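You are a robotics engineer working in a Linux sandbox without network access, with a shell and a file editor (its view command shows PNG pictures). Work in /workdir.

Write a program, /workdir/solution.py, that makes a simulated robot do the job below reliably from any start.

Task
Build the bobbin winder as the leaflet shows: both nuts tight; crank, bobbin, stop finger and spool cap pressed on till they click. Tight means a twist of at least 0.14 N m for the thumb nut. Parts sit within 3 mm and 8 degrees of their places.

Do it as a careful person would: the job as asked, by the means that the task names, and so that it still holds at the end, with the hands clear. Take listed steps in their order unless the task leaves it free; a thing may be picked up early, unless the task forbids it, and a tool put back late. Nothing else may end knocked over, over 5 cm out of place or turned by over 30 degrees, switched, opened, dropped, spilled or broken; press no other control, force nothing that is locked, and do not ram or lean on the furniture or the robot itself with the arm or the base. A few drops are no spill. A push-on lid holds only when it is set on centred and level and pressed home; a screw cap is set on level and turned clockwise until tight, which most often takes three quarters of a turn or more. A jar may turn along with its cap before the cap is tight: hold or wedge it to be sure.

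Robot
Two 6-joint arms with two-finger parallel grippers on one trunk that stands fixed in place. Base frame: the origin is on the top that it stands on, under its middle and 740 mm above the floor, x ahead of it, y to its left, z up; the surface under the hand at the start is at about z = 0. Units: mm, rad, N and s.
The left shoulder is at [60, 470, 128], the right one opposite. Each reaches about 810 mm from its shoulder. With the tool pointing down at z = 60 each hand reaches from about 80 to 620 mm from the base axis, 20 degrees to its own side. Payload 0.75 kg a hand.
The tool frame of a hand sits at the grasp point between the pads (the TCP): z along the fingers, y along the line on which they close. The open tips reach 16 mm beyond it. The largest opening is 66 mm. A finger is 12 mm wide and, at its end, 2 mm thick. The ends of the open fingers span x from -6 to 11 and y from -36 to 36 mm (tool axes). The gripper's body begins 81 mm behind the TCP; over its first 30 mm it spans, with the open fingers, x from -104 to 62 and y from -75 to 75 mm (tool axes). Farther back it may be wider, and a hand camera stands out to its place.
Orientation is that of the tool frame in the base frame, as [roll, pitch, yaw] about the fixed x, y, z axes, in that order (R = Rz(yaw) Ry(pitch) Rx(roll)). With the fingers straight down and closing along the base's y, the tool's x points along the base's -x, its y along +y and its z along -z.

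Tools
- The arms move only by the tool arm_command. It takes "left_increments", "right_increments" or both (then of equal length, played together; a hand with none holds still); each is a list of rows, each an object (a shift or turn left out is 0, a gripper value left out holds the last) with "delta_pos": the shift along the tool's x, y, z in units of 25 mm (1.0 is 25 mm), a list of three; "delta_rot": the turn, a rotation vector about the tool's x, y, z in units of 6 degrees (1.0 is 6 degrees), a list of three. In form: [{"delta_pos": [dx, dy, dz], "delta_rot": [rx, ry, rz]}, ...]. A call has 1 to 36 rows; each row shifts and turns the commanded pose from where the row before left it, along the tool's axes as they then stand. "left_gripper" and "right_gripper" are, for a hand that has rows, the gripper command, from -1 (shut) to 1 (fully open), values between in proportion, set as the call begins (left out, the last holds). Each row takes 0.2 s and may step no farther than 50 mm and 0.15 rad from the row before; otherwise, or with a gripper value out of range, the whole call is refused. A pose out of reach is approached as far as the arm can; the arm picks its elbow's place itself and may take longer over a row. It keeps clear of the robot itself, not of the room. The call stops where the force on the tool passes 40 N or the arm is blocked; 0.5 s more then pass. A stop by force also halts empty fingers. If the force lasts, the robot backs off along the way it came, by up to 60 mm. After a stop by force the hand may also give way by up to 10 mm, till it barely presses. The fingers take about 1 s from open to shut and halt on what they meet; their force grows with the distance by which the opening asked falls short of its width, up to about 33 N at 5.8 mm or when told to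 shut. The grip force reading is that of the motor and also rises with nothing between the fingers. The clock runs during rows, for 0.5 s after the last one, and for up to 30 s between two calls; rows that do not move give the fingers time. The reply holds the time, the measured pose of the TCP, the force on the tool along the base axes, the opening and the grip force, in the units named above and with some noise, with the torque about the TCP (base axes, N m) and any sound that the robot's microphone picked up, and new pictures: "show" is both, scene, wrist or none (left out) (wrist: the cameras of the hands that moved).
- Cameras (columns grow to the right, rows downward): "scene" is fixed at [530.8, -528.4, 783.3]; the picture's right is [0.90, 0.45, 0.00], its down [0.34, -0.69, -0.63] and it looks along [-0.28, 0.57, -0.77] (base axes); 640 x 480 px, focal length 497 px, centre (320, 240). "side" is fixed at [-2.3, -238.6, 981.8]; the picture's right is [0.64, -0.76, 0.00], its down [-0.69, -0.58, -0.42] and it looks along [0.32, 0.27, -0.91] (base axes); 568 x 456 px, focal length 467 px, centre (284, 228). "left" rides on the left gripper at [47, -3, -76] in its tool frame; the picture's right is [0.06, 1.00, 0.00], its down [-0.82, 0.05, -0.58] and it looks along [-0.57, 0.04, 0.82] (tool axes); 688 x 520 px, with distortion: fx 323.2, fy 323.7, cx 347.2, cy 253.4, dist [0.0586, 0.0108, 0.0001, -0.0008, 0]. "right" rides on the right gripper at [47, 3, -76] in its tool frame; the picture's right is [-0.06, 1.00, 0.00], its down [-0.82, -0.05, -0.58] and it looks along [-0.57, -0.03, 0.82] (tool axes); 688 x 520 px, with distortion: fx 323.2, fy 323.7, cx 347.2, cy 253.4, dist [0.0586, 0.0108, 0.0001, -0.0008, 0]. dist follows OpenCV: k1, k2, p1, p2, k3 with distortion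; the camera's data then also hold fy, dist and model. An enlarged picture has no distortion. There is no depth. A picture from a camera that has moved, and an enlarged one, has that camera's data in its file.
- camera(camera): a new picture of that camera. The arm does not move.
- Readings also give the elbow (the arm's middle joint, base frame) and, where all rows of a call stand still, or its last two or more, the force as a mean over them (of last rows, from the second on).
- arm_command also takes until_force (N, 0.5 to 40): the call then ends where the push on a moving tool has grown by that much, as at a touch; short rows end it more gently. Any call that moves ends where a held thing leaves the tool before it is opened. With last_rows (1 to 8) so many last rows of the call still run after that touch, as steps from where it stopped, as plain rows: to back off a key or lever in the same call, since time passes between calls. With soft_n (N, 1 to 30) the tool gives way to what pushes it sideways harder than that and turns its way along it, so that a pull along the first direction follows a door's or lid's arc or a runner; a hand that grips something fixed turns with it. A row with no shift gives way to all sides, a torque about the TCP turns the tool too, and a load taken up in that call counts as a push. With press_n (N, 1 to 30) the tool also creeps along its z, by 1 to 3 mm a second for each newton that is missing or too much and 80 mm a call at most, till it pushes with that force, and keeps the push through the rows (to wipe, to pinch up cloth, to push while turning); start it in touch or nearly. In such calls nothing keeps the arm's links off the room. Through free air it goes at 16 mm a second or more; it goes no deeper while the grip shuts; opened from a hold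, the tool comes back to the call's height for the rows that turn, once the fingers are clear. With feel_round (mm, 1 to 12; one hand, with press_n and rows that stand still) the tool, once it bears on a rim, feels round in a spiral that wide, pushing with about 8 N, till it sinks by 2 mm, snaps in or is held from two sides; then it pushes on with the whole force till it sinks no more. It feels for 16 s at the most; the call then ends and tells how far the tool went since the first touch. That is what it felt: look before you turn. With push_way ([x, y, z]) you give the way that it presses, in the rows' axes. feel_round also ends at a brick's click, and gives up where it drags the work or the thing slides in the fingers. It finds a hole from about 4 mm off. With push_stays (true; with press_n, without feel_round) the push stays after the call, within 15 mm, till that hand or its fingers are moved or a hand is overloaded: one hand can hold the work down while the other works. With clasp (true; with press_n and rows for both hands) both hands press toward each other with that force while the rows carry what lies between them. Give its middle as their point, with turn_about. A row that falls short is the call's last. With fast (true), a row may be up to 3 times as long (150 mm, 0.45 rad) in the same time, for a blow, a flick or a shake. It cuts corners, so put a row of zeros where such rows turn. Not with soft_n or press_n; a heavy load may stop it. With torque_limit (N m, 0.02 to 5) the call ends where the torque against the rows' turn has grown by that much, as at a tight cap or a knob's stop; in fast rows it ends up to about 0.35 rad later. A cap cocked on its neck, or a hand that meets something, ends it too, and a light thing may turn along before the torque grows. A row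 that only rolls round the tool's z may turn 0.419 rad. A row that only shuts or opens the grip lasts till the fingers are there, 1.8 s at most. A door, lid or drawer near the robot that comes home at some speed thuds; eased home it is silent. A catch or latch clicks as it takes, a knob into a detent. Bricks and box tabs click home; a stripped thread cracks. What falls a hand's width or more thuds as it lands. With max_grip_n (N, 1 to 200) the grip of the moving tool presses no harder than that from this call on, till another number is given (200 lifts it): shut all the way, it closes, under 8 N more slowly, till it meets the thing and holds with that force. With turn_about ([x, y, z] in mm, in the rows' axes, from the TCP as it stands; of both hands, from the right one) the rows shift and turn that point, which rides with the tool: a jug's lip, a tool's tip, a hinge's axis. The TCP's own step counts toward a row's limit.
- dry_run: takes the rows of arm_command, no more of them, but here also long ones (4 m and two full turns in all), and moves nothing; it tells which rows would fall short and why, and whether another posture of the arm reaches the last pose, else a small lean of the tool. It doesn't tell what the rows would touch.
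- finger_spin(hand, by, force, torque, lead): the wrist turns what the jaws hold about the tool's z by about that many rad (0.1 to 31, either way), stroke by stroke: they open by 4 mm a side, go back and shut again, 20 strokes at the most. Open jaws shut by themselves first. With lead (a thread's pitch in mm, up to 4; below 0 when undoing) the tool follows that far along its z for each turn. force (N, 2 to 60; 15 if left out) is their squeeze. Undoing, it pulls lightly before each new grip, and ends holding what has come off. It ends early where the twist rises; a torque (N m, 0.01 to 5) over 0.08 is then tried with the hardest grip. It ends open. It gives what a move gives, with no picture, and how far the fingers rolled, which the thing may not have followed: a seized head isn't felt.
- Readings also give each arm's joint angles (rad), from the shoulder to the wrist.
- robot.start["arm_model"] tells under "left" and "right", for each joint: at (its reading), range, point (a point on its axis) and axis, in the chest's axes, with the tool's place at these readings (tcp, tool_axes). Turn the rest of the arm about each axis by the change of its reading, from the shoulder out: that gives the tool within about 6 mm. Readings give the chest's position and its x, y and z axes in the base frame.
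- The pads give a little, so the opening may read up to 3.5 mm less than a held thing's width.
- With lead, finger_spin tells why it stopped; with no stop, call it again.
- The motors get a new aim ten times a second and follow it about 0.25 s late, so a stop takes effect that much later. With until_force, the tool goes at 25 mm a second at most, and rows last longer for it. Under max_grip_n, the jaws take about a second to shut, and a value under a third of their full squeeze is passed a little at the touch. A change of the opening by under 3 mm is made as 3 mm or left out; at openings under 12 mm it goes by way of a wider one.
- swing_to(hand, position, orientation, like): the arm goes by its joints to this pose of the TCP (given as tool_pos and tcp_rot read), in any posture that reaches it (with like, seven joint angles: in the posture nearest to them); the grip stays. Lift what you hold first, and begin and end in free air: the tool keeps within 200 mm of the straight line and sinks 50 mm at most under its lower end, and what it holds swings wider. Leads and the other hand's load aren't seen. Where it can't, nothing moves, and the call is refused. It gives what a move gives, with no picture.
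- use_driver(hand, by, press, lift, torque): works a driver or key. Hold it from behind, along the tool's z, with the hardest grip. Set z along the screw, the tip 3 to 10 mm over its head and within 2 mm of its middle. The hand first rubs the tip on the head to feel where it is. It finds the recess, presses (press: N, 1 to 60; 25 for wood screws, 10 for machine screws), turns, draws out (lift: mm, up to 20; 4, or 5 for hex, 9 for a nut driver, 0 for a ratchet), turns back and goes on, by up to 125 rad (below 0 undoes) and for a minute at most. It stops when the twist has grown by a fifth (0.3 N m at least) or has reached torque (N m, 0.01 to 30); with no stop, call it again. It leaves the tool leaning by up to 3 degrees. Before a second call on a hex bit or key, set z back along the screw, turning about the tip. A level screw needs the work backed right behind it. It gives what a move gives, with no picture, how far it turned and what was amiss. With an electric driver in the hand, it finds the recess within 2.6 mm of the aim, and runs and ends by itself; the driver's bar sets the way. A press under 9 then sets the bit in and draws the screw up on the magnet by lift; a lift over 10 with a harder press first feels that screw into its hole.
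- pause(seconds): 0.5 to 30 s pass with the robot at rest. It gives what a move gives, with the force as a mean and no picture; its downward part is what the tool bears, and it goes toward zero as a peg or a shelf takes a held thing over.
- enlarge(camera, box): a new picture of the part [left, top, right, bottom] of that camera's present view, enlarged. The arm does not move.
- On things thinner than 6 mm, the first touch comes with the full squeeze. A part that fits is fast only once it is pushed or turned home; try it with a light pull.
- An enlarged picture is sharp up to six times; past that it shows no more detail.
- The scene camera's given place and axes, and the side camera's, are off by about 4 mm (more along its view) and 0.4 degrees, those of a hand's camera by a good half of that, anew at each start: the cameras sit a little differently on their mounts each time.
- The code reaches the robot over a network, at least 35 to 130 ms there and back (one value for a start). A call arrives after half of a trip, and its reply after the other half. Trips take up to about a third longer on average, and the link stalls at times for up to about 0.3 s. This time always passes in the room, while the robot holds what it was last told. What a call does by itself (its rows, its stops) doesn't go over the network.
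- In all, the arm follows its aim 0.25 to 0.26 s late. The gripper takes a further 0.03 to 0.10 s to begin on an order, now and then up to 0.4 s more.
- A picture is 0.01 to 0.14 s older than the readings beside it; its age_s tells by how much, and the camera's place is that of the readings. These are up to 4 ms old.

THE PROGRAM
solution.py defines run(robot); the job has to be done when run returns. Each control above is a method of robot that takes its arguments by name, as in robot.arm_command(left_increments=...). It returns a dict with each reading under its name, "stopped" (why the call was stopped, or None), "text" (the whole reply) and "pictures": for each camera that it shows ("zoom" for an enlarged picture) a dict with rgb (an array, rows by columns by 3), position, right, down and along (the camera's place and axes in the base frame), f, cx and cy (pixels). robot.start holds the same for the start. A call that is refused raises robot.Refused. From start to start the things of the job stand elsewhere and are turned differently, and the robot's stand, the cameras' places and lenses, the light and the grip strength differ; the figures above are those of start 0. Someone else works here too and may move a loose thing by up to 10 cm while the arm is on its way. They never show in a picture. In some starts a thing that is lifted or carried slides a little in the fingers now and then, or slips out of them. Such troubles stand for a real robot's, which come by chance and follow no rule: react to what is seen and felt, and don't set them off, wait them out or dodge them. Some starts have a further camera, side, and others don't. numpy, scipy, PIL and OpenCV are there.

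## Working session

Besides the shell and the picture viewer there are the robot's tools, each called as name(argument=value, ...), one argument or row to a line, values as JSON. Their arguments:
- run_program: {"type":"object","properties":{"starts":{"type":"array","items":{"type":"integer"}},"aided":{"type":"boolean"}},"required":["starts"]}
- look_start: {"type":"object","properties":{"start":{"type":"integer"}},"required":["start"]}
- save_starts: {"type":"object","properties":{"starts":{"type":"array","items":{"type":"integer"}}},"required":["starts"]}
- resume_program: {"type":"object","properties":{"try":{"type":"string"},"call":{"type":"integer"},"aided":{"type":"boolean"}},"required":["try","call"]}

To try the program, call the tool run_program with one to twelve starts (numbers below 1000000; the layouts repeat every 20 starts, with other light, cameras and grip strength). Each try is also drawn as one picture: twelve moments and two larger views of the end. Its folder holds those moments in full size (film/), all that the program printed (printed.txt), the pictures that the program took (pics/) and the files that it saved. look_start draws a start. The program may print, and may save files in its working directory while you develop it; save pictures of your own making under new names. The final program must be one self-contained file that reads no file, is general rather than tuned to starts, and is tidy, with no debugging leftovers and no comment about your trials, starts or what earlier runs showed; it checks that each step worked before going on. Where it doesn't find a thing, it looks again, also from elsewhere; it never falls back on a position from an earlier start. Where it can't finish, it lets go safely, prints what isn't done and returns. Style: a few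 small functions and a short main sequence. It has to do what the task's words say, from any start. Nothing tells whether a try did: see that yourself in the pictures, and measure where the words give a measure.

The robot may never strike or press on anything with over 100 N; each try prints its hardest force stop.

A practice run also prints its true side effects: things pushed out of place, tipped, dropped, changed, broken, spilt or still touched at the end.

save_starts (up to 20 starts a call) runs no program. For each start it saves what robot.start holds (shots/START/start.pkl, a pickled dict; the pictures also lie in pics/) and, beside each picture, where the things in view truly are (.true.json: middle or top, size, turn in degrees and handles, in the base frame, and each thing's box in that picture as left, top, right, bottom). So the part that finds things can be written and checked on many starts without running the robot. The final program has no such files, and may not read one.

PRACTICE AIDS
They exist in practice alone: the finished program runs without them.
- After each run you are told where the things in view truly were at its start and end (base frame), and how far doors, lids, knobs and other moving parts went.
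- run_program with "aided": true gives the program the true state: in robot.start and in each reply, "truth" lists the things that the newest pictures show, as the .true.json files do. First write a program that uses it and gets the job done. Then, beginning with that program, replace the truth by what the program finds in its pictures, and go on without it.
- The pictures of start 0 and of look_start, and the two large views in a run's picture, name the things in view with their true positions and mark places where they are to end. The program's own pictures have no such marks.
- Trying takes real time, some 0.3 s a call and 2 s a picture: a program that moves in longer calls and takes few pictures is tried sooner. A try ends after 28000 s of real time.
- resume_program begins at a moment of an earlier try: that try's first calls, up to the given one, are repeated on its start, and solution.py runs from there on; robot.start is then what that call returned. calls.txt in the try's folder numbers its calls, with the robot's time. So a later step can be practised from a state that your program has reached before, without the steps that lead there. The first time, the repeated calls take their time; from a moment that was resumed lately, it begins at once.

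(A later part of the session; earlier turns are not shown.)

run_program(
  starts=[46,47,48,49,50,51,52,53,54,55],
)

```text
start 46: the program ran to its end; ended at 1606 s after 1063 calls; force stops 0; side effects: none; picture: runs/033_start46/film.png
truly, at the start (base frame, mm): drive wheel middle [200.0, -366.0, 24.0], turned 61.0 degrees; idler hub middle [250.0, 251.0, 7.0], turned -20.0 degrees; rubber tyre middle [206.0, 186.0, 5.0], turned 107.0 degrees; spindle middle [397.0, 27.0, 23.0], turned -168.0 degrees; bridge plate middle [291.0, -60.0, 16.0], turned -76.0 degrees; spool pin middle [304.0, 76.0, 49.0], turned -86.0 degrees; felt pad middle [296.0, 180.0, 20.0], turned -86.0 degrees; thread spool middle [85.0, 149.0, 26.0], turned -137.0 degrees; thread guide middle [300.0, 128.0, 32.0], turned -86.0 degrees; thumb nut middle [385.0, -180.0, 7.0], turned -36.0 degrees; thumb nut middle [259.0, -215.0, 7.0], turned 132.0 degrees; crank middle [348.0, -355.0, 8.0], turned -112.0 degrees; bobbin middle [304.0, 237.0, 6.0], turned 50.0 degrees; stop finger middle [255.0, -297.0, 6.0], turned -87.0 degrees; spool cap middle [373.0, 104.0, 6.0], turned -149.0 degrees; pin rest middle [300.0, 128.0, 13.0], turned -86.0 degrees
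truly, at the end (base frame, mm): drive wheel middle [155.0, -69.0, 42.0], turned 107.0 degrees; idler hub middle [155.0, -26.0, 25.0], turned -64.0 degrees; rubber tyre middle [154.0, -26.0, 26.0], turned 78.0 degrees; spindle middle [154.0, 0.0, 41.0], turned -150.0 degrees; bridge plate middle [155.0, -43.0, 38.0], turned -90.0 degrees; spool pin middle [186.0, 72.0, 57.0], turned -107.0 degrees; felt pad middle [185.0, 72.0, 32.0], turned -119.0 degrees; thread spool middle [186.0, 72.0, 60.0], turned -120.0 degrees; thread guide middle [200.0, 38.0, 40.0], turned -90.0 degrees; thumb nut middle [155.0, -114.0, 48.0], turned 113.0 degrees; thumb nut middle [154.0, 28.0, 48.0], turned 17.0 degrees; crank middle [155.0, -84.0, 73.0], turned -90.0 degrees; bobbin middle [154.0, 0.0, 56.0], turned 35.0 degrees; stop finger middle [182.0, 0.0, 56.0], turned -90.0 degrees; spool cap middle [186.0, 73.0, 93.0], turned -179.0 degrees; thread cone middle [550.0, 475.0, 57.0], turned -20.0 degrees
The bobbin winder is built.

start 47: the program ran to its end; ended at 1580 s after 1051 calls; force stops 0; side effects: none; picture: runs/033_start47/film.png
truly, at the start (base frame, mm): drive wheel middle [273.0, -411.0, 24.0], turned -28.0 degrees; idler hub middle [461.0, 238.0, 7.0], turned 114.0 degrees; rubber tyre middle [205.0, 328.0, 5.0], turned -120.0 degrees; spindle middle [326.0, 246.0, 23.0], turned -100.0 degrees; bridge plate middle [383.0, 69.0, 16.0], turned -87.0 degrees; spool pin middle [394.0, 209.0, 49.0], turned -92.0 degrees; felt pad middle [398.0, 313.0, 20.0], turned -92.0 degrees; thread spool middle [463.0, 437.0, 26.0], turned -65.0 degrees; thread guide middle [396.0, 261.0, 32.0], turned -92.0 degrees; thumb nut middle [150.0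, -71.0, 7.0], turned 68.0 degrees; thumb nut middle [382.0, -239.0, 7.0], turned 37.0 degrees; crank middle [216.0, -213.0, 8.0], turned -85.0 degrees; bobbin middle [259.0, 250.0, 6.0], turned -51.0 degrees; stop finger middle [98.0, -298.0, 6.0], turned 23.0 degrees; spool cap middle [402.0, -77.0, 6.0], turned -22.0 degrees; winder base middle [270.0, 30.0, 29.0], turned -90.0 degrees
truly, at the end (base frame, mm): drive wheel middle [253.0, -15.0, 42.0], turned 61.0 degrees; idler hub middle [253.0, 28.0, 25.0], turned 74.0 degrees; rubber tyre middle [253.0, 28.0, 26.0], turned -166.0 degrees; spindle middle [253.0, 54.0, 41.0], turned -128.0 degrees; bridge plate middle [253.0, 11.0, 38.0], turned -90.0 degrees; spool pin middle [285.0, 125.0, 57.0], turned -113.0 degrees; felt pad middle [285.0, 125.0, 32.0], turned 27.0 degrees; thread spool middle [285.0, 125.0, 60.0], turned -126.0 degrees; thread guide middle [299.0, 92.0, 40.0], turned -91.0 degrees; thumb nut middle [253.0, 82.0, 48.0], turned 53.0 degrees; thumb nut middle [252.0, -60.0, 48.0], turned -1.0 degrees; crank middle [252.0, -31.0, 73.0], turned -91.0 degrees; bobbin middle [253.0, 54.0, 56.0], turned -82.0 degrees; stop finger middle [280.0, 54.0, 56.0], turned -92.0 degrees; spool cap middle [285.0, 125.0, 93.0], turned -19.0 degrees; pin rest middle [399.0, 259.0, 13.0], turned -92.0 degrees
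drive wheel: the drive wheel is not where it was
The bobbin winder is built.

start 48: the program ran to its end; ended at 672 s after 436 calls; force stops 0; side effects: none; picture: runs/033_start48/film.png
truly, at the start (base frame, mm): drive wheel middle [53.0, -250.0, 24.0], turned -92.0 degrees; idler hub middle [-11.0, 125.0, 7.0], turned 114.0 degrees; rubber tyre middle [123.0, 199.0, 5.0], turned -122.0 degrees; spindle middle [165.0, -240.0, 23.0], turned 83.0 degrees; bridge plate middle [273.0, -24.0, 16.0], turned -90.0 degrees; spool pin middle [220.0, 139.0, 49.0], turned -78.0 degrees; felt pad middle [198.0, 241.0, 20.0], turned -78.0 degrees; thread spool middle [314.0, 106.0, 26.0], turned 155.0 degrees; thread guide middle [209.0, 190.0, 32.0], turned -78.0 degrees; thumb nut middle [284.0, -337.0, 7.0], turned 31.0 degrees; thumb nut middle [170.0, -411.0, 7.0], turned 6.0 degrees; crank middle [396.0, -403.0, 8.0], turned 165.0 degrees; bobbin middle [92.0, 315.0, 6.0], turned -126.0 degrees; stop finger middle [324.0, -217.0, 6.0], turned 155.0 degrees; spool cap middle [338.0, -3.0, 6.0], turned -117.0 degrees; bridge rest middle [273.0, -23.0, 6.0], turned -90.0 degrees
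truly, at the end (base frame, mm): drive wheel middle [106.0, -115.0, 42.0], turned -107.0 degrees; idler hub middle [106.0, -72.0, 25.0], turned 83.0 degrees; rubber tyre middle [106.0, -72.0, 26.0], turned -138.0 degrees; spindle middle [106.0, -46.0, 41.0], turned 113.0 degrees; bridge plate middle [106.0, -90.0, 38.0], turned -90.0 degrees; spool pin middle [220.0, 139.0, 49.0], turned -78.0 degrees; felt pad middle [198.0, 241.0, 20.0], turned -78.0 degrees; thread spool middle [314.0, 106.0, 26.0], turned 155.0 degrees; thread guide middle [209.0, 190.0, 32.0], turned -78.0 degrees; thumb nut middle [284.0, -337.0, 7.0], turned 31.0 degrees; thumb nut middle [170.0, -411.0, 7.0], turned 6.0 degrees; crank middle [396.0, -403.0, 8.0], turned 165.0 degrees; bobbin middle [92.0, 315.0, 6.0], turned -126.0 degrees; stop finger middle [324.0, -217.0, 6.0], turned 155.0 degrees; spool cap middle [338.0, -3.0, 6.0], turned -117.0 degrees; pin rest middle [209.0, 190.0, 13.0], turned -78.0 degrees
thumb nut: the fingers did not get to the thumb nut
thumb nut: the fingers did not get to the thumb nut
thumb nut: the fingers did not get to the thumb nut
thumb nut: the fingers did not get to the thumb nut
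thumb nut: the fingers did not get to the thumb nut
thumb nut: the fingers did not get to the thumb nut
thumb nut: the fingers did not get to the thumb nut
thumb nut: the fingers did not get to the thumb nut
thumb nut: the fingers did not get to the thumb nut
thumb nut: the fingers did not get to the thumb nut
thumb nut: the fingers did not get to the thumb nut
thumb nut: the fingers did not get to the thumb nut
Stopped: the thumb nut could not be fitted
Not fitted: thumb nut, thumb nut, bobbin, crank, stop finger, thread guide, spool pin, felt pad, thread spool, spool cap

start 49: the program ran to its end; ended at 1853 s after 1259 calls; force stops 0; side effects: none; picture: runs/033_start49/film.png
truly, at the start (base frame, mm): drive wheel middle [101.0, -336.0, 24.0], turned -53.0 degrees; idler hub middle [432.0, 132.0, 7.0], turned -94.0 degrees; spindle middle [309.0, 69.0, 23.0], turned 159.0 degrees; bridge plate middle [365.0, -48.0, 16.0], turned -57.0 degrees; spool pin middle [357.0, 147.0, 49.0], turned -62.0 degrees; felt pad middle [309.0, 239.0, 20.0], turned -62.0 degrees; thread spool middle [229.0, 114.0, 26.0], turned -166.0 degrees; thread guide middle [333.0, 193.0, 32.0], turned -62.0 degrees; thumb nut middle [436.0, -274.0, 7.0], turned -139.0 degrees; thumb nut middle [282.0, -377.0, 7.0], turned 125.0 degrees; crank middle [361.0, -232.0, 8.0], turned -173.0 degrees; bobbin middle [420.0, 72.0, 6.0], turned 105.0 degrees; stop finger middle [45.0, -149.0, 6.0], turned -45.0 degrees; spool cap middle [180.0, -304.0, 6.0], turned -15.0 degrees; pin rest middle [333.0, 193.0, 13.0], turned -62.0 degrees; bridge rest middle [365.0, -47.0, 6.0], turned -57.0 degrees
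truly, at the end (base frame, mm): drive wheel middle [197.0, -127.0, 42.0], turned -53.0 degrees; idler hub middle [197.0, -84.0, 25.0], turned -92.0 degrees; rubber tyre middle [197.0, -84.0, 26.0], turned -78.0 degrees; spindle middle [196.0, -58.0, 41.0], turned 145.0 degrees; bridge plate middle [197.0, -101.0, 38.0], turned -89.0 degrees; spool pin middle [228.0, 13.0, 57.0], turned -74.0 degrees; felt pad middle [228.0, 13.0, 32.0], turned 60.0 degrees; thread spool middle [228.0, 12.0, 60.0], turned 180.0 degrees; thread guide middle [242.0, -20.0, 40.0], turned -89.0 degrees; thumb nut middle [196.0, -31.0, 48.0], turned -120.0 degrees; thumb nut middle [198.0, -172.0, 48.0], turned 141.0 degrees; crank middle [197.0, -143.0, 73.0], turned -90.0 degrees; bobbin middle [196.0, -58.0, 56.0], turned 74.0 degrees; stop finger middle [224.0, -58.0, 56.0], turned -90.0 degrees; spool cap middle [228.0, 13.0, 93.0], turned 0.0 degrees; pin rest middle [334.0, 191.0, 13.0], turned -62.0 degrees
idler hub: the fingers missed the idler hub
idler hub: the fingers missed the idler hub
crank: the crank is not where it was
The bobbin winder is built.

start 50: the program ran to its end; ended at 1088 s after 722 calls; force stops 0; side effects: none; picture: runs/033_start50/film.png
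truly, at the start (base frame, mm): drive wheel middle [138.0, -222.0, 24.0], turned 34.0 degrees; idler hub middle [253.0, 251.0, 7.0], turned 134.0 degrees; rubber tyre middle [352.0, 408.0, 5.0], turned 61.0 degrees; spindle middle [332.0, 333.0, 23.0], turned -73.0 degrees; bridge plate middle [393.0, 38.0, 16.0], turned -120.0 degrees; spool pin middle [423.0, 237.0, 49.0], turned -80.0 degrees; felt pad middle [405.0, 339.0, 20.0], turned -80.0 degrees; thread spool middle [103.0, 247.0, 26.0], turned -2.0 degrees; thread guide middle [414.0, 288.0, 32.0], turned -80.0 degrees; thumb nut middle [273.0, -317.0, 7.0], turned -127.0 degrees; thumb nut middle [293.0, -208.0, 7.0], turned 41.0 degrees; crank middle [363.0, -310.0, 8.0], turned 177.0 degrees; bobbin middle [184.0, 231.0, 6.0], turned 57.0 degrees; stop finger middle [143.0, -123.0, 6.0], turned 105.0 degrees; spool cap middle [387.0, -85.0, 6.0], turned 35.0 degrees; pin rest middle [414.0, 288.0, 13.0], turned -80.0 degrees
truly, at the end (base frame, mm): drive wheel middle [254.0, -16.0, 42.0], turned 23.0 degrees; idler hub middle [254.0, 28.0, 25.0], turned 105.0 degrees; rubber tyre middle [254.0, 28.0, 26.0], turned -12.0 degrees; spindle middle [254.0, 53.0, 41.0], turned -120.0 degrees; bridge plate middle [254.0, 10.0, 38.0], turned -90.0 degrees; spool pin middle [423.0, 237.0, 49.0], turned -80.0 degrees; felt pad middle [405.0, 339.0, 20.0], turned -80.0 degrees; thread spool middle [103.0, 247.0, 26.0], turned -2.0 degrees; thread guide middle [414.0, 288.0, 32.0], turned -80.0 degrees; thumb nut middle [254.0, -61.0, 48.0], turned -122.0 degrees; thumb nut middle [254.0, 81.0, 48.0], turned 20.0 degrees; crank middle [363.0, -310.0, 8.0], turned 177.0 degrees; bobbin middle [184.0, 231.0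, 6.0], turned 57.0 degrees; stop finger middle [143.0, -123.0, 6.0], turned 105.0 degrees; spool cap middle [387.0, -85.0, 6.0], turned 35.0 degrees; pin rest middle [414.0, 288.0, 13.0], turned -80.0 degrees
Stopped: the bobbin is out of reach
Not fitted: bobbin, crank, stop finger, thread guide, spool pin, felt pad, thread spool, spool cap

start 51: the program ran to its end; ended at 1535 s after 1000 calls; force stops 0; side effects: none; picture: runs/033_start51/film.png
truly, at the start (base frame, mm): drive wheel middle [90.0, -244.0, 24.0], turned -91.0 degrees; idler hub middle [290.0, 375.0, 7.0], turned -45.0 degrees; rubber tyre middle [121.0, 211.0, 5.0], turned -144.0 degrees; spindle middle [200.0, 403.0, 23.0], turned -134.0 degrees; bridge plate middle [324.0, 68.0, 16.0], turned -101.0 degrees; spool pin middle [411.0, 136.0, 49.0], turned -92.0 degrees; felt pad middle [415.0, 240.0, 20.0], turned -92.0 degrees; thread spool middle [290.0, 254.0, 26.0], turned 37.0 degrees; thread guide middle [413.0, 188.0, 32.0], turned -92.0 degrees; thumb nut middle [267.0, -144.0, 7.0], turned -52.0 degrees; thumb nut middle [312.0, -329.0, 7.0], turned 73.0 degrees; crank middle [403.0, -162.0, 8.0], turned -131.0 degrees; bobbin middle [124.0, 340.0, 6.0], turned 27.0 degrees; stop finger middle [256.0, -200.0, 6.0], turned -84.0 degrees; spool cap middle [170.0, -156.0, 6.0], turned 10.0 degrees; pin rest middle [413.0, 188.0, 13.0], turned -92.0 degrees
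truly, at the end (base frame, mm): drive wheel middle [198.0, -36.0, 42.0], turned -102.0 degrees; idler hub middle [196.0, 8.0, 25.0], turned -80.0 degrees; rubber tyre middle [196.0, 8.0, 26.0], turned -150.0 degrees; spindle middle [194.0, 33.0, 41.0], turned -175.0 degrees; bridge plate middle [197.0, -10.0, 38.0], turned -87.0 degrees; spool pin middle [411.0, 136.0, 49.0], turned -92.0 degrees; felt pad middle [415.0, 240.0, 20.0], turned -92.0 degrees; thread spool middle [290.0, 254.0, 26.0], turned 37.0 degrees; thread guide middle [413.0, 188.0, 32.0], turned -92.0 degrees; thumb nut middle [200.0, -81.0, 48.0], turned -58.0 degrees; thumb nut middle [193.0, 61.0, 48.0], turned 99.0 degrees; crank middle [403.0, -162.0, 8.0], turned -131.0 degrees; bobbin middle [199.0, 24.0, 52.0], turned 22.0 degrees; stop finger middle [256.0, -200.0, 6.0], turned -84.0 degrees; spool cap middle [170.0, -156.0, 6.0], turned 10.0 degrees; pin rest middle [413.0, 188.0, 13.0], turned -92.0 degrees
bobbin: the fingers did not get to the bobbin
bobbin: the fingers did not get to the bobbin
bobbin: the fingers did not get to the bobbin
bobbin: the fingers did not get to the bobbin
bobbin: the fingers did not get to the bobbin
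bobbin: the fingers did not get to the bobbin
bobbin: the fingers did not get to the bobbin
bobbin: the fingers did not get to the bobbin
Stopped: the bobbin was not found
Not fitted: bobbin, crank, stop finger, thread guide, spool pin, felt pad, thread spool, spool cap

start 52: the program ran to its end; ended at 1606 s after 1098 calls; force stops 0; side effects: none; picture: runs/033_start52/film.png
truly, at the start (base frame, mm): drive wheel middle [41.0, -242.0, 24.0], turned -60.0 degrees; idler hub middle [439.0, 54.0, 7.0], turned -14.0 degrees; rubber tyre middle [412.0, 265.0, 5.0], turned -6.0 degrees; spindle middle [247.0, 230.0, 23.0], turned 58.0 degrees; bridge plate middle [414.0, -123.0, 16.0], turned -101.0 degrees; spool pin middle [362.0, 80.0, 49.0], turned -91.0 degrees; felt pad middle [365.0, 184.0, 20.0], turned -91.0 degrees; thread spool middle [170.0, 89.0, 26.0], turned -176.0 degrees; thread guide middle [364.0, 132.0, 32.0], turned -91.0 degrees; thumb nut middle [356.0, -19.0, 7.0], turned 172.0 degrees; thumb nut middle [215.0, -484.0, 7.0], turned 103.0 degrees; crank middle [248.0, -251.0, 8.0], turned -4.0 degrees; bobbin middle [217.0, 99.0, 6.0], turned 3.0 degrees; stop finger middle [331.0, -246.0, 6.0], turned -77.0 degrees; spool cap middle [269.0, -386.0, 6.0], turned 112.0 degrees; winder base middle [270.0, -70.0, 29.0], turned -90.0 degrees
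truly, at the end (base frame, mm): drive wheel middle [254.0, -116.0, 42.0], turned -91.0 degrees; idler hub middle [254.0, -73.0, 25.0], turned -31.0 degrees; rubber tyre middle [254.0, -73.0, 26.0], turned -41.0 degrees; spindle middle [254.0, -47.0, 41.0], turned 30.0 degrees; bridge plate middle [255.0, -90.0, 38.0], turned -90.0 degrees; spool pin middle [285.0, 24.0, 57.0], turned -104.0 degrees; felt pad middle [285.0, 24.0, 32.0], turned -135.0 degrees; thread spool middle [286.0, 24.0, 60.0], turned -162.0 degrees; thread guide middle [300.0, -8.0, 40.0], turned -90.0 degrees; thumb nut middle [254.0, -19.0, 48.0], turned -180.0 degrees; thumb nut middle [255.0, -161.0, 48.0], turned 140.0 degrees; crank middle [255.0, -132.0, 73.0], turned -89.0 degrees; bobbin middle [254.0, -47.0, 56.0], turned -58.0 degrees; stop finger middle [281.0, -47.0, 56.0], turned -91.0 degrees; spool cap middle [285.0, 24.0, 93.0], turned 158.0 degrees; pin rest middle [366.0, 128.0, 13.0], turned -91.0 degrees
idler hub: the fingers missed the idler hub
idler hub: the fingers missed the idler hub
The bobbin winder is built.

start 53: the program ran to its end; ended at 1283 s after 782 calls; force stops 0; side effects: none; picture: runs/033_start53/film.png
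truly, at the start (base frame, mm): drive wheel middle [83.0, -249.0, 24.0], turned 139.0 degrees; idler hub middle [445.0, -35.0, 7.0], turned -82.0 degrees; rubber tyre middle [239.0, 315.0, 5.0], turned 20.0 degrees; spindle middle [242.0, 137.0, 23.0], turned -131.0 degrees; bridge plate middle [335.0, 23.0, 16.0], turned -112.0 degrees; spool pin middle [357.0, 173.0, 49.0], turned -88.0 degrees; felt pad middle [354.0, 277.0, 20.0], turned -88.0 degrees; thread spool middle [420.0, 306.0, 26.0], turned -165.0 degrees; thread guide middle [355.0, 225.0, 32.0], turned -88.0 degrees; thumb nut middle [317.0, -201.0, 7.0], turned -108.0 degrees; thumb nut middle [355.0, -289.0, 7.0], turned -175.0 degrees; crank middle [475.0, -297.0, 8.0], turned 18.0 degrees; bobbin middle [277.0, 230.0, 6.0], turned 36.0 degrees; stop finger middle [166.0, -205.0, 6.0], turned 98.0 degrees; spool cap middle [376.0, -113.0, 6.0], turned -83.0 degrees; bridge rest middle [335.0, 24.0, 6.0], turned -112.0 degrees
truly, at the end (base frame, mm): drive wheel middle [201.0, -75.0, 42.0], turned 126.0 degrees; idler hub middle [199.0, -32.0, 25.0], turned 97.0 degrees; rubber tyre middle [199.0, -33.0, 26.0], turned -13.0 degrees; spindle middle [198.0, -6.0, 41.0], turned -145.0 degrees; bridge plate middle [200.0, -49.0, 38.0], turned -88.0 degrees; spool pin middle [357.0, 173.0, 49.0], turned -88.0 degrees; felt pad middle [354.0, 277.0, 20.0], turned -88.0 degrees; thread spool middle [420.0, 306.0, 26.0], turned -165.0 degrees; thread guide middle [355.0, 225.0, 32.0], turned -88.0 degrees; thumb nut middle [197.0, 21.0, 48.0], turned -86.0 degrees; thumb nut middle [203.0, -120.0, 48.0], turned -141.0 degrees; crank middle [475.0, -297.0, 8.0], turned 18.0 degrees; bobbin middle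 [198.0, -6.0, 56.0], turned 8.0 degrees; stop finger middle [166.0, -205.0, 6.0], turned 98.0 degrees; spool cap middle [376.0, -113.0, 6.0], turned -83.0 degrees; pin rest middle [355.0, 225.0, 13.0], turned -88.0 degrees
Stopped: the crank was not found
Not fitted: crank, stop finger, thread guide, spool pin, felt pad, thread spool, spool cap

start 54: the program ran to its end; ended at 1654 s after 1067 calls; force stops 0; side effects: none; picture: runs/033_start54/film.png
truly, at the start (base frame, mm): drive wheel middle [266.0, -149.0, 24.0], turned 174.0 degrees; idler hub middle [193.0, 212.0, 7.0], turned 165.0 degrees; rubber tyre middle [39.0, 161.0, 5.0], turned 73.0 degrees; spindle middle [368.0, -37.0, 23.0], turned 39.0 degrees; bridge plate middle [286.0, 32.0, 16.0], turned -97.0 degrees; spool pin middle [306.0, 171.0, 49.0], turned -97.0 degrees; felt pad middle [319.0, 274.0, 20.0], turned -97.0 degrees; thread spool middle [164.0, 349.0, 26.0], turned -69.0 degrees; thread guide middle [312.0, 223.0, 32.0], turned -97.0 degrees; thumb nut middle [364.0, -231.0, 7.0], turned -52.0 degrees; thumb nut middle [268.0, -224.0, 7.0], turned 38.0 degrees; crank middle [-28.0, -252.0, 8.0], turned 136.0 degrees; bobbin middle [352.0, 96.0, 6.0], turned -38.0 degrees; stop finger middle [94.0, -4.0, 6.0], turned 4.0 degrees; spool cap middle [120.0, -294.0, 6.0], turned 34.0 degrees; leaflet middle [508.0, 49.0, 133.0], turned -91.0 degrees
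truly, at the end (base frame, mm): drive wheel middle [151.0, -31.0, 42.0], turned -169.0 degrees; idler hub middle [150.0, 12.0, 25.0], turned 153.0 degrees; rubber tyre middle [149.0, 12.0, 26.0], turned 78.0 degrees; spindle middle [149.0, 37.0, 41.0], turned 58.0 degrees; bridge plate middle [150.0, -5.0, 38.0], turned -88.0 degrees; spool pin middle [178.0, 110.0, 57.0], turned -114.0 degrees; felt pad middle [178.0, 110.0, 32.0], turned -148.0 degrees; thread spool middle [178.0, 110.0, 60.0], turned -97.0 degrees; thread guide middle [193.0, 78.0, 40.0], turned -88.0 degrees; thumb nut middle [147.0, 66.0, 48.0], turned 78.0 degrees; thumb nut middle [153.0, -76.0, 48.0], turned 45.0 degrees; crank middle [152.0, -47.0, 73.0], turned -88.0 degrees; bobbin middle [149.0, 37.0, 56.0], turned -62.0 degrees; stop finger middle [176.0, 39.0, 56.0], turned -91.0 degrees; spool cap middle [178.0, 110.0, 93.0], turned 33.0 degrees; pin rest middle [312.0, 221.0, 13.0], turned -97.0 degrees
thumb nut: the thumb nut is not where it was
The bobbin winder is built.

start 55: the program ran to its end; ended at 1819 s after 1170 calls; force stops 0; side effects: none; picture: runs/033_start55/film.png
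truly, at the start (base frame, mm): drive wheel middle [216.0, -232.0, 24.0], turned -31.0 degrees; idler hub middle [508.0, 213.0, 7.0], turned 180.0 degrees; rubber tyre middle [425.0, 348.0, 5.0], turned -21.0 degrees; spindle middle [216.0, 182.0, 23.0], turned 152.0 degrees; bridge plate middle [323.0, -40.0, 16.0], turned -87.0 degrees; spool pin middle [423.0, 158.0, 49.0], turned -88.0 degrees; felt pad middle [420.0, 262.0, 20.0], turned -88.0 degrees; thread spool middle [-3.0, 105.0, 26.0], turned -172.0 degrees; thread guide middle [422.0, 210.0, 32.0], turned -88.0 degrees; thumb nut middle [128.0, -115.0, 7.0], turned 58.0 degrees; thumb nut middle [89.0, -314.0, 7.0], turned -37.0 degrees; crank middle [292.0, -342.0, 8.0], turned -68.0 degrees; bobbin middle [336.0, 92.0, 6.0], turned 126.0 degrees; stop finger middle [140.0, -221.0, 6.0], turned 35.0 degrees; spool cap middle [395.0, -227.0, 6.0], turned 157.0 degrees; bridge rest middle [323.0, -39.0, 6.0], turned -87.0 degrees
truly, at the end (base frame, mm): drive wheel middle [203.0, -71.0, 42.0], turned -14.0 degrees; idler hub middle [201.0, -27.0, 25.0], turned -152.0 degrees; rubber tyre middle [201.0, -27.0, 26.0], turned -99.0 degrees; spindle middle [200.0, -2.0, 41.0], turned 140.0 degrees; bridge plate middle [202.0, -44.0, 38.0], turned -88.0 degrees; spool pin middle [230.0, 70.0, 57.0], turned -108.0 degrees; felt pad middle [230.0, 70.0, 32.0], turned -148.0 degrees; thread spool middle [230.0, 70.0, 60.0], turned 175.0 degrees; thread guide middle [245.0, 37.0, 40.0], turned -88.0 degrees; thumb nut middle [199.0, 26.0, 48.0], turned 35.0 degrees; thumb nut middle [204.0, -116.0, 48.0], turned -57.0 degrees; crank middle [203.0, -86.0, 73.0], turned -87.0 degrees; bobbin middle [200.0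, -2.0, 56.0], turned 116.0 degrees; stop finger middle [228.0, -1.0, 56.0], turned -88.0 degrees; spool cap middle [230.0, 70.0, 93.0], turned -156.0 degrees; pin rest middle [422.0, 210.0, 13.0], turned -89.0 degrees
The bobbin winder is built.
```

```bash
cd /workdir; ls; ls src dev; wc -l src/*; ls runs | tail -20
```

```text
dev
pics
runs
shots
solution.py
src
start0
dev:
__pycache__
an1.py
an2.py
an3.py
basefit.py
build.py
calan.py
calan2.py
calan3.py
calan4.py
calan5.py
calan6.py
cover.py
ed.py
eng.py
fake.py
fingfit.py
guard.py
hooks.py
kin.py
layouts.pkl
layouts.py
lib.py
m_collect.py
m_find.py
m_j.py
m_none.py
m_nut.py
m_nut2.py
m_one.py
m_side.py
m_two.py
mini.py
mont.py
ortho.py
partfit.py
partfit2.py
pics.py
resume.txt
ringfit.py
sag.py
sag2.py
sag3.py
sag4.py
seg.py
smoke.py
stitch.py
t_feat.py
t_find.py
t_leaf.py
t_match.py
t_plan.py
t_show.py
t_stat.py
truth20.pkl

src:
00_head.py
10_geom.py
20_shapes.py
30_view.py
40_parts.py
50_arm.py
55_bench.py
60_calib.py
70_plan.py
75_find.py
80_work.py
   10 src/00_head.py
   59 src/10_geom.py
  112 src/20_shapes.py
  154 src/30_view.py
  126 src/40_parts.py
  302 src/50_arm.py
   98 src/55_bench.py
  125 src/60_calib.py
  122 src/70_plan.py
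  185 src/75_find.py
  445 src/80_work.py
 1738 total
032_start46
032_start47
032_start48
032_start49
032_start50
032_start51
032_start52
032_start53
032_start54
032_start55
033_start46
033_start47
033_start48
033_start49
033_start50
033_start51
033_start52
033_start53
033_start54
033_start55
```

```bash
cd /workdir; cat src/00_head.py src/10_geom.py src/20_shapes.py src/30_view.py
```

```text
"""Builds the bobbin winder in the order of its leaflet."""
from collections import namedtuple

import cv2
import numpy as np
from numpy.linalg import norm
from scipy.ndimage import gaussian_filter1d
from scipy.optimize import least_squares
from scipy.spatial.transform import Rotation

# ------------------------------------------------------------------ poses (4 x 4, mm)

UP = np.array([0.0, 0.0, 1.0])


def pose(at=(0, 0, 0), turn=(0, 0, 0)):
    """Pose from a position and a rotation vector or matrix."""
    T = np.eye(4)
    turn = np.asarray(turn, float)
    T[:3, :3] = turn if turn.ndim == 2 else cv2.Rodrigues(turn)[0]
    T[:3, 3] = at
    return T


def upright(x, y, z=0.0, yaw=0.0):
    return pose((x, y, z), (0, 0, yaw))


def lifted(T, height):
    return pose((0, 0, height)) @ T


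def inv(T):
    return pose(-T[:3, :3].T @ T[:3, 3], T[:3, :3].T)


def apply(T, points):
    return np.asarray(points, float) @ T[:3, :3].T + T[:3, 3]


def rotvec(R):
    return Rotation.from_matrix(R[:3, :3]).as_rotvec()


def nudged(T, step, pivot=None):
    """T shifted by step[:3] and turned by step[3:] about a pivot, in the outer frame."""
    pivot = T[:3, 3] if pivot is None else np.asarray(pivot, float)
    return pose(pivot + step[:3], step[3:]) @ pose(-pivot) @ T


def gap(A, B):
    """The step that nudges pose B onto pose A."""
    return np.r_[A[:3, 3] - B[:3, 3], rotvec(A[:3, :3] @ B[:3, :3].T)]


def yaw_of(T):
    return np.arctan2(T[1, 0], T[0, 0])


def tilt_of(T):
    return np.arccos(np.clip(T[2, 2], -1, 1))


def wrap(angle):
    return (angle + np.pi) % (2 * np.pi) - np.pi


def unit(v):
    return v / np.maximum(norm(v, axis=-1, keepdims=True), 1e-9)
# ------------------------------------------------------------------ shapes

# A solid is a profile of (radius, height) swept round an upright axis, or round a rectangle
# of half sides hx, hy. A rough one only takes up room and hides things. A shape is a list of solids.
Solid = namedtuple("Solid", "profile x y hx hy rough", defaults=(0, 0, 0, 0, False))
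CORNERS = [(1, 1), (-1, 1), (-1, -1), (1, -1)]


def block(x, y, hx, hy, foot, top):
    return Solid([(0, foot), (0, top)], x, y, hx, hy)


def ring(solid, radius, spacing):
    """Points round a solid at a radius of its profile, and their outward normals."""
    points, normals = [], []
    for k, corner in enumerate(CORNERS):
        a, b = (np.multiply(c, (solid.hx, solid.hy)) for c in (corner, CORNERS[(k + 1) % 4]))
        bend, run = int(np.ceil(radius * np.pi / 2 / spacing)), int(norm(b - a) / spacing)
        angles = np.r_[k + (np.arange(bend) + 0.5) / max(bend, 1), np.full(run, k + 1)] * np.pi / 2
        along = np.r_[np.zeros(bend), (np.arange(run) + 0.5) / max(run, 1)]
        normals.append(np.c_[np.cos(angles), np.sin(angles)])
        points.append(a + np.outer(along, b - a) + radius * normals[-1])
    return np.vstack(points) + (solid.x, solid.y), np.vstack(normals)


def rims(solid, eye, spacing, outline_only):
    """The level edges of a solid that face the eye, as rows of point and tangent."""
    profile = np.array(solid.profile, float)
    faces = unit(np.diff(profile, axis=0)[:, ::-1] * (1, -1))
    faces = np.vstack([(0, -1), faces, (0, 1) if faces[-1, 0] else (-1, 0)])
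    for (radius, z), below, above in zip(profile, faces, faces[1:]):
        xy, out = ring(solid, radius, spacing)
        points = np.c_[xy, np.full(len(xy), z)]
        sight = np.c_[((eye[:2] - xy) * out).sum(1), eye[2] - points[:, 2]]
        a, b = sight @ below > 0, sight @ above > 0
        convex = below[0] * above[1] > below[1] * above[0]
        seen = a ^ b if outline_only or below @ above > 0.77 else a | b if convex else a & b
        yield np.c_[points, -out[:, 1], out[:, 0], np.zeros(len(xy))][seen]


def flanks(solid, eye, spacing):
    """The rising edges of a solid as the eye sees them, as rows of point and tangent."""
    centre = np.array([solid.x, solid.y], float)
    to_eye = eye[:2] - centre
    for (r0, z0), (r1, z1) in zip(solid.profile, solid.profile[1:]):
        if z1 - z0 < 2:
            continue
        lines = []
        if solid.hx == 0:
            grazing = (r0 + (eye[2] - z0) * (r1 - r0) / (z1 - z0)) / max(norm(to_eye), 1e-6)
            if abs(grazing) < 1:
                angles = np.arctan2(to_eye[1], to_eye[0]) + np.arccos(grazing) * np.array([1, -1])
                lines = [(r0 * out, r1 * out) for out in np.c_[np.cos(angles), np.sin(angles)]]
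        elif r0 == 0:
            half = np.array([solid.hx, solid.hy])
            lines = [(half * c, half * c) for c in CORNERS if (to_eye * c > half).any()]
        for foot, top in lines:
            yield segment(np.r_[centre + foot, z0], np.r_[centre + top, z1], spacing)


def segment(a, b, spacing):
    count = max(int(norm(b - a) / spacing), 1)
    points = a + np.outer((np.arange(count) + 0.5) / count, b - a)
    return np.c_[points, np.tile(unit(b - a), (count, 1))]


def covered(shape, eye, points):
    """Which points the shape hides from the eye, all in the shape's frame."""
    sight = unit(eye - points) + 1e-9
    hidden = np.zeros(len(points), bool)
    for solid in shape:
        start = points - (solid.x, solid.y, 0)
        for (r0, z0), (r1, z1) in zip(solid.profile, solid.profile[1:]):
            if z1 - z0 < 1:
                continue
            r = min(r0, r1) - 0.15
            spans = [(np.array([[z0 + 0.1], [z1 - 0.1]]) - start[:, 2]) / sight[:, 2]]
            if solid.hx:
                spans += [(np.array([[-h - r], [h + r]]) - start[:, i]) / sight[:, i]
                          for i, h in enumerate((solid.hx, solid.hy))]
            else:
                a, b = (sight[:, :2] ** 2).sum(1), (start[:, :2] * sight[:, :2]).sum(1)
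                root = np.sqrt(np.maximum(b * b - a * ((start[:, :2] ** 2).sum(1) - r * r), 0))
                spans.append(np.array([-b - root, -b + root]) / a)
            spans = np.sort(spans, axis=1)
            hidden |= spans[:, 1].min(0) > np.maximum(spans[:, 0].max(0), 0.2)
    return hidden


def contour(shape, eye, spacing):
    """The visible edges of a shape. A broad slab gives its outline alone and hides nothing."""
    slabs = [solid for solid in shape if solid.hx > 30 and solid.hy > 30]
    rows = []
    for solid in (solid for solid in shape if not solid.rough):
        rows += rims(solid, eye, spacing * (1 + (solid in slabs)), solid in slabs)
        rows += flanks(solid, eye, spacing)
    rows = np.vstack(rows)
    return rows[~covered([s for s in shape if s not in slabs], eye, rows[:, :3])]


def moved(T, rows):
    return np.c_[apply(T, rows[:, :3]), rows[:, 3:] @ T[:3, :3].T]


def shifted(shape, x, z):
    return [s._replace(profile=[(r, h + z) for r, h in s.profile], x=s.x + x) for s in shape]


def cloud(shape, spacing=8):
    """Points on the level edges of a shape."""
    rings = [(ring(solid, max(r, 0.1), spacing)[0], z) for solid in shape for r, z in solid.profile]
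    return np.vstack([np.c_[xy, np.full(len(xy), z)] for xy, z in rings])
# ------------------------------------------------------------------ pictures


class View:
    """A picture with its camera. Its pose T may be replaced by a better estimate."""

    def __init__(self, picture):
        rgb = picture["rgb"].astype(np.float32)
        self.rgb = rgb * np.float32(150 / max(np.percentile(rgb[::4, ::4], 90), 1))
        axes = np.stack([picture[k] for k in ("right", "down", "along")], 1)
        self.T = pose(picture["position"], Rotation.from_matrix(axes).as_matrix())
        self.f = np.array([picture["f"], picture.get("fy", picture["f"])])
        self.centre = np.array([picture["cx"], picture["cy"]]) - 0.5
        self.dist = np.array(picture.get("dist", np.zeros(5)), float)
        self.size = np.array(rgb.shape[1::-1])
        self.blind, self.grains = np.zeros(rgb.shape[:2], bool), {}

    @property
    def eye(self):
        return self.T[:3, 3]

    def pixels(self, points):
        local = apply(inv(self.T), points)
        u = np.clip(local[..., :2] / np.maximum(local[..., 2:], 1e-3), -3, 3)
        r2 = (u * u).sum(-1, keepdims=True)
        k1, k2, p1, p2 = self.dist[:4]
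        skew = r2 * (p2, p1) + 2 * u * (u @ (p2, p1))[..., None]
        return self.centre + self.f * (u * (1 + k1 * r2 + k2 * r2 * r2) + skew)

    def rays(self, pixels):
        u = (np.asarray(pixels, float).reshape(-1, 1, 2) - self.centre) / self.f
        u = cv2.undistortPoints(u, np.eye(3), self.dist).reshape(-1, 2)
        return np.c_[u, np.ones(len(u))] @ self.T[:3, :3].T

    def on_level(self, pixels, z):
        rays = self.rays(pixels)
        return self.eye + rays * (z - self.eye[2]) / np.minimum(rays[:, 2:], -1e-3)

    def sees(self, points, margin=3):
        pixels = self.pixels(points)
        inside = ((pixels > margin) & (pixels < self.size - 1 - margin)).all(-1)
        col, row = np.moveaxis(np.clip(pixels, 0, self.size - 1).round().astype(int), -1, 0)
        return inside & ~self.blind[row, col]

    def sample(self, image, pixels):
        pixels = np.asarray(pixels, np.float32)
        return cv2.remap(image, pixels[..., 0], pixels[..., 1], cv2.INTER_LINEAR,
                         borderMode=cv2.BORDER_REPLICATE)

    def edges(self, shape, T, spacing, others=()):
        """The edges of a shape at pose T that this picture shows, past the other shapes."""
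        rows = moved(T, contour(shape, apply(inv(T), self.eye), spacing))
        rows = rows[self.sees(rows[:, :3])]
        for other, at in others:
            rows = rows[~covered(other, apply(inv(at), self.eye), apply(inv(at), rows[:, :3]))]
        return rows

    def across(self, rows):
        """The pixels of edge points, and the edge's normal at each."""
        pixels = self.pixels(rows[:, :3])
        along = unit(self.pixels(rows[:, :3] + 0.1 * rows[:, 3:]) - pixels)
        return pixels, along[:, ::-1] * (1, -1)

    def steps(self, pixels, normals, reach, blur):
        """Colour steps along each normal: their distances in pixels and their weights."""
        offsets = np.arange(-reach - 3 * blur, reach + 3 * blur, 0.5 * blur)
        lines = pixels[:, None] + offsets[:, None] * normals[:, None]
        aside = blur * normals[:, None, ::-1] * (1, -1)
        colours = sum(self.sample(self.rgb, lines + k * aside) for k in (-1, 0, 1)) / 3
        slope = 2 * norm(gaussian_filter1d(colours, 1.6, axis=1, order=1), axis=2)
        a, b, c = slope[:, :-2], slope[:, 1:-1], slope[:, 2:]
        peak = (b > a) & (b >= c) & (b > 2)
        exact = offsets[1:-1] + peak * 0.25 * blur * (a - c) / np.minimum(a - 2 * b + c, -1e-6)
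        return exact, peak * b * b / (b * b + 36) * np.sqrt(b / (slope.max(1)[:, None] + 1e-6))

    def grain(self, shrink):
        """The way that edges run in the shrunk picture, as cosine and sine of the doubled angle."""
        if shrink not in self.grains:
            rgb = cv2.resize(self.rgb, None, fx=1 / shrink, fy=1 / shrink, interpolation=cv2.INTER_AREA)
            rgb = cv2.GaussianBlur(rgb, (0, 0), 0.7)
            gx, gy = cv2.Sobel(rgb, -1, 1, 0) / 8, cv2.Sobel(rgb, -1, 0, 1) / 8
            xx, xy, yy = (gx * gx).sum(2), (gx * gy).sum(2), (gy * gy).sum(2)
            self.grains[shrink] = np.dstack([xx - yy, 2 * xy]) / (xx + yy + 16)[..., None]
        return self.grains[shrink]

    def search(self, rows, shifts, step):
        """How well the edges match for each of the shifts, which lie a step apart."""
        pixels, normals = self.across(rows)
        slope = np.stack([self.pixels(rows[:, :3] + e) - pixels for e in np.eye(3)])
        shrink = max(int(step * norm(slope[:2], axis=2).mean() / 1.5), 1)
        found = self.sample(self.grain(shrink), (pixels + np.tensordot(shifts, slope, 1) + 0.5) / shrink - 0.5)
        ways = np.c_[normals[:, 0] ** 2 - normals[:, 1] ** 2, 2 * normals[:, 0] * normals[:, 1]]
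        return (found * ways).sum(2).mean(1)


Fit = namedtuple("Fit", "T share count spread")
EVIDENCE = 60  # the most independent edge points that one picture counts for


def leeway(shift, turn=0.0):
    """The steps that a fit may take, in mm and degrees along and about the axes."""
    return np.diag(np.r_[np.broadcast_to(shift, 3), np.radians(np.broadcast_to(turn, 3))])


def fit_edges(views, edges, T, free, scales=(2, 1, 0.5, 0.25), pivot=None):
    """Moves pose T till edges(view, T) lie on colour steps. The columns of free are the likely
    steps about the pivot, and scales the search widths in mm. Gives the pose, the share and
    count of edge points that found a step, and the covariance of the step."""
    pivot = T[:3, 3] if pivot is None else pivot
    start, total, found = T, np.zeros(free.shape[1]), np.zeros(0)
    weight = np.eye(len(total))
    for scale in scales:
        terms = []
        for view in views:
            rows = edges(view, T)
            if len(rows) < 4:
                continue
            pixels, normals = view.across(rows)
            pull = np.stack([((view.pixels(rows[:, :3] + 0.01 * e) - pixels) * normals).sum(1)
                             for e in np.eye(3)], 1) / 0.01
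            slope = np.c_[pull, np.cross(rows[:, :3] - pivot, pull)] @ free
            width = max(scale * np.median(norm(pull, axis=1)), 0.7)
            offsets, strength = view.steps(pixels, normals, 3 * width, max(1, width / 4))
            terms.append((slope / width, offsets / width, strength, min(1, EVIDENCE / len(rows))))
        if not terms:
            break
        step = np.zeros(len(total))
        for _ in range(8):
            weight, drive, found = np.eye(len(total)), -total, []
            for slope, offsets, strength, worth in terms:
                match = strength * np.exp(-0.5 * (offsets - (slope @ step)[:, None]) ** 2)
                match /= match.sum(1, keepdims=True) + 0.1
                found.append(match.sum(1))
                weight = weight + worth * slope.T @ (slope * found[-1][:, None])
                drive = drive + worth * slope.T @ (match * offsets).sum(1)
            step = np.linalg.solve(weight, drive)
        total, found = total + step, np.concatenate(found)
        T = nudged(start, free @ total, pivot)
    share = found.mean() if len(found) else 0.0
    return Fit(T, share, found.sum(), free @ np.linalg.solve(weight, free.T))


def best_match(views, edges, guesses, reach, step=0.8, axes=np.eye(3)[:2]):
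    """The guess and its shift along two axes with which the edges match best, and that match."""
    span = np.arange(-reach, reach + step / 2, step)
    shifts = np.stack(np.meshgrid(span, span), -1).reshape(-1, 2) @ axes
    best = guesses[0], 0.0
    for T in guesses:
        seen = [(view, edges(view, T)) for view in views]
        scores = sum(len(rows) * view.search(rows[::len(rows) // 250 + 1], shifts, step)
                     for view, rows in seen if len(rows)) / (sum(len(rows) for _, rows in seen) + 8)
        if np.max(scores) > best[1]:
            best = pose(shifts[scores.argmax()]) @ T, scores.max()
    return best
```

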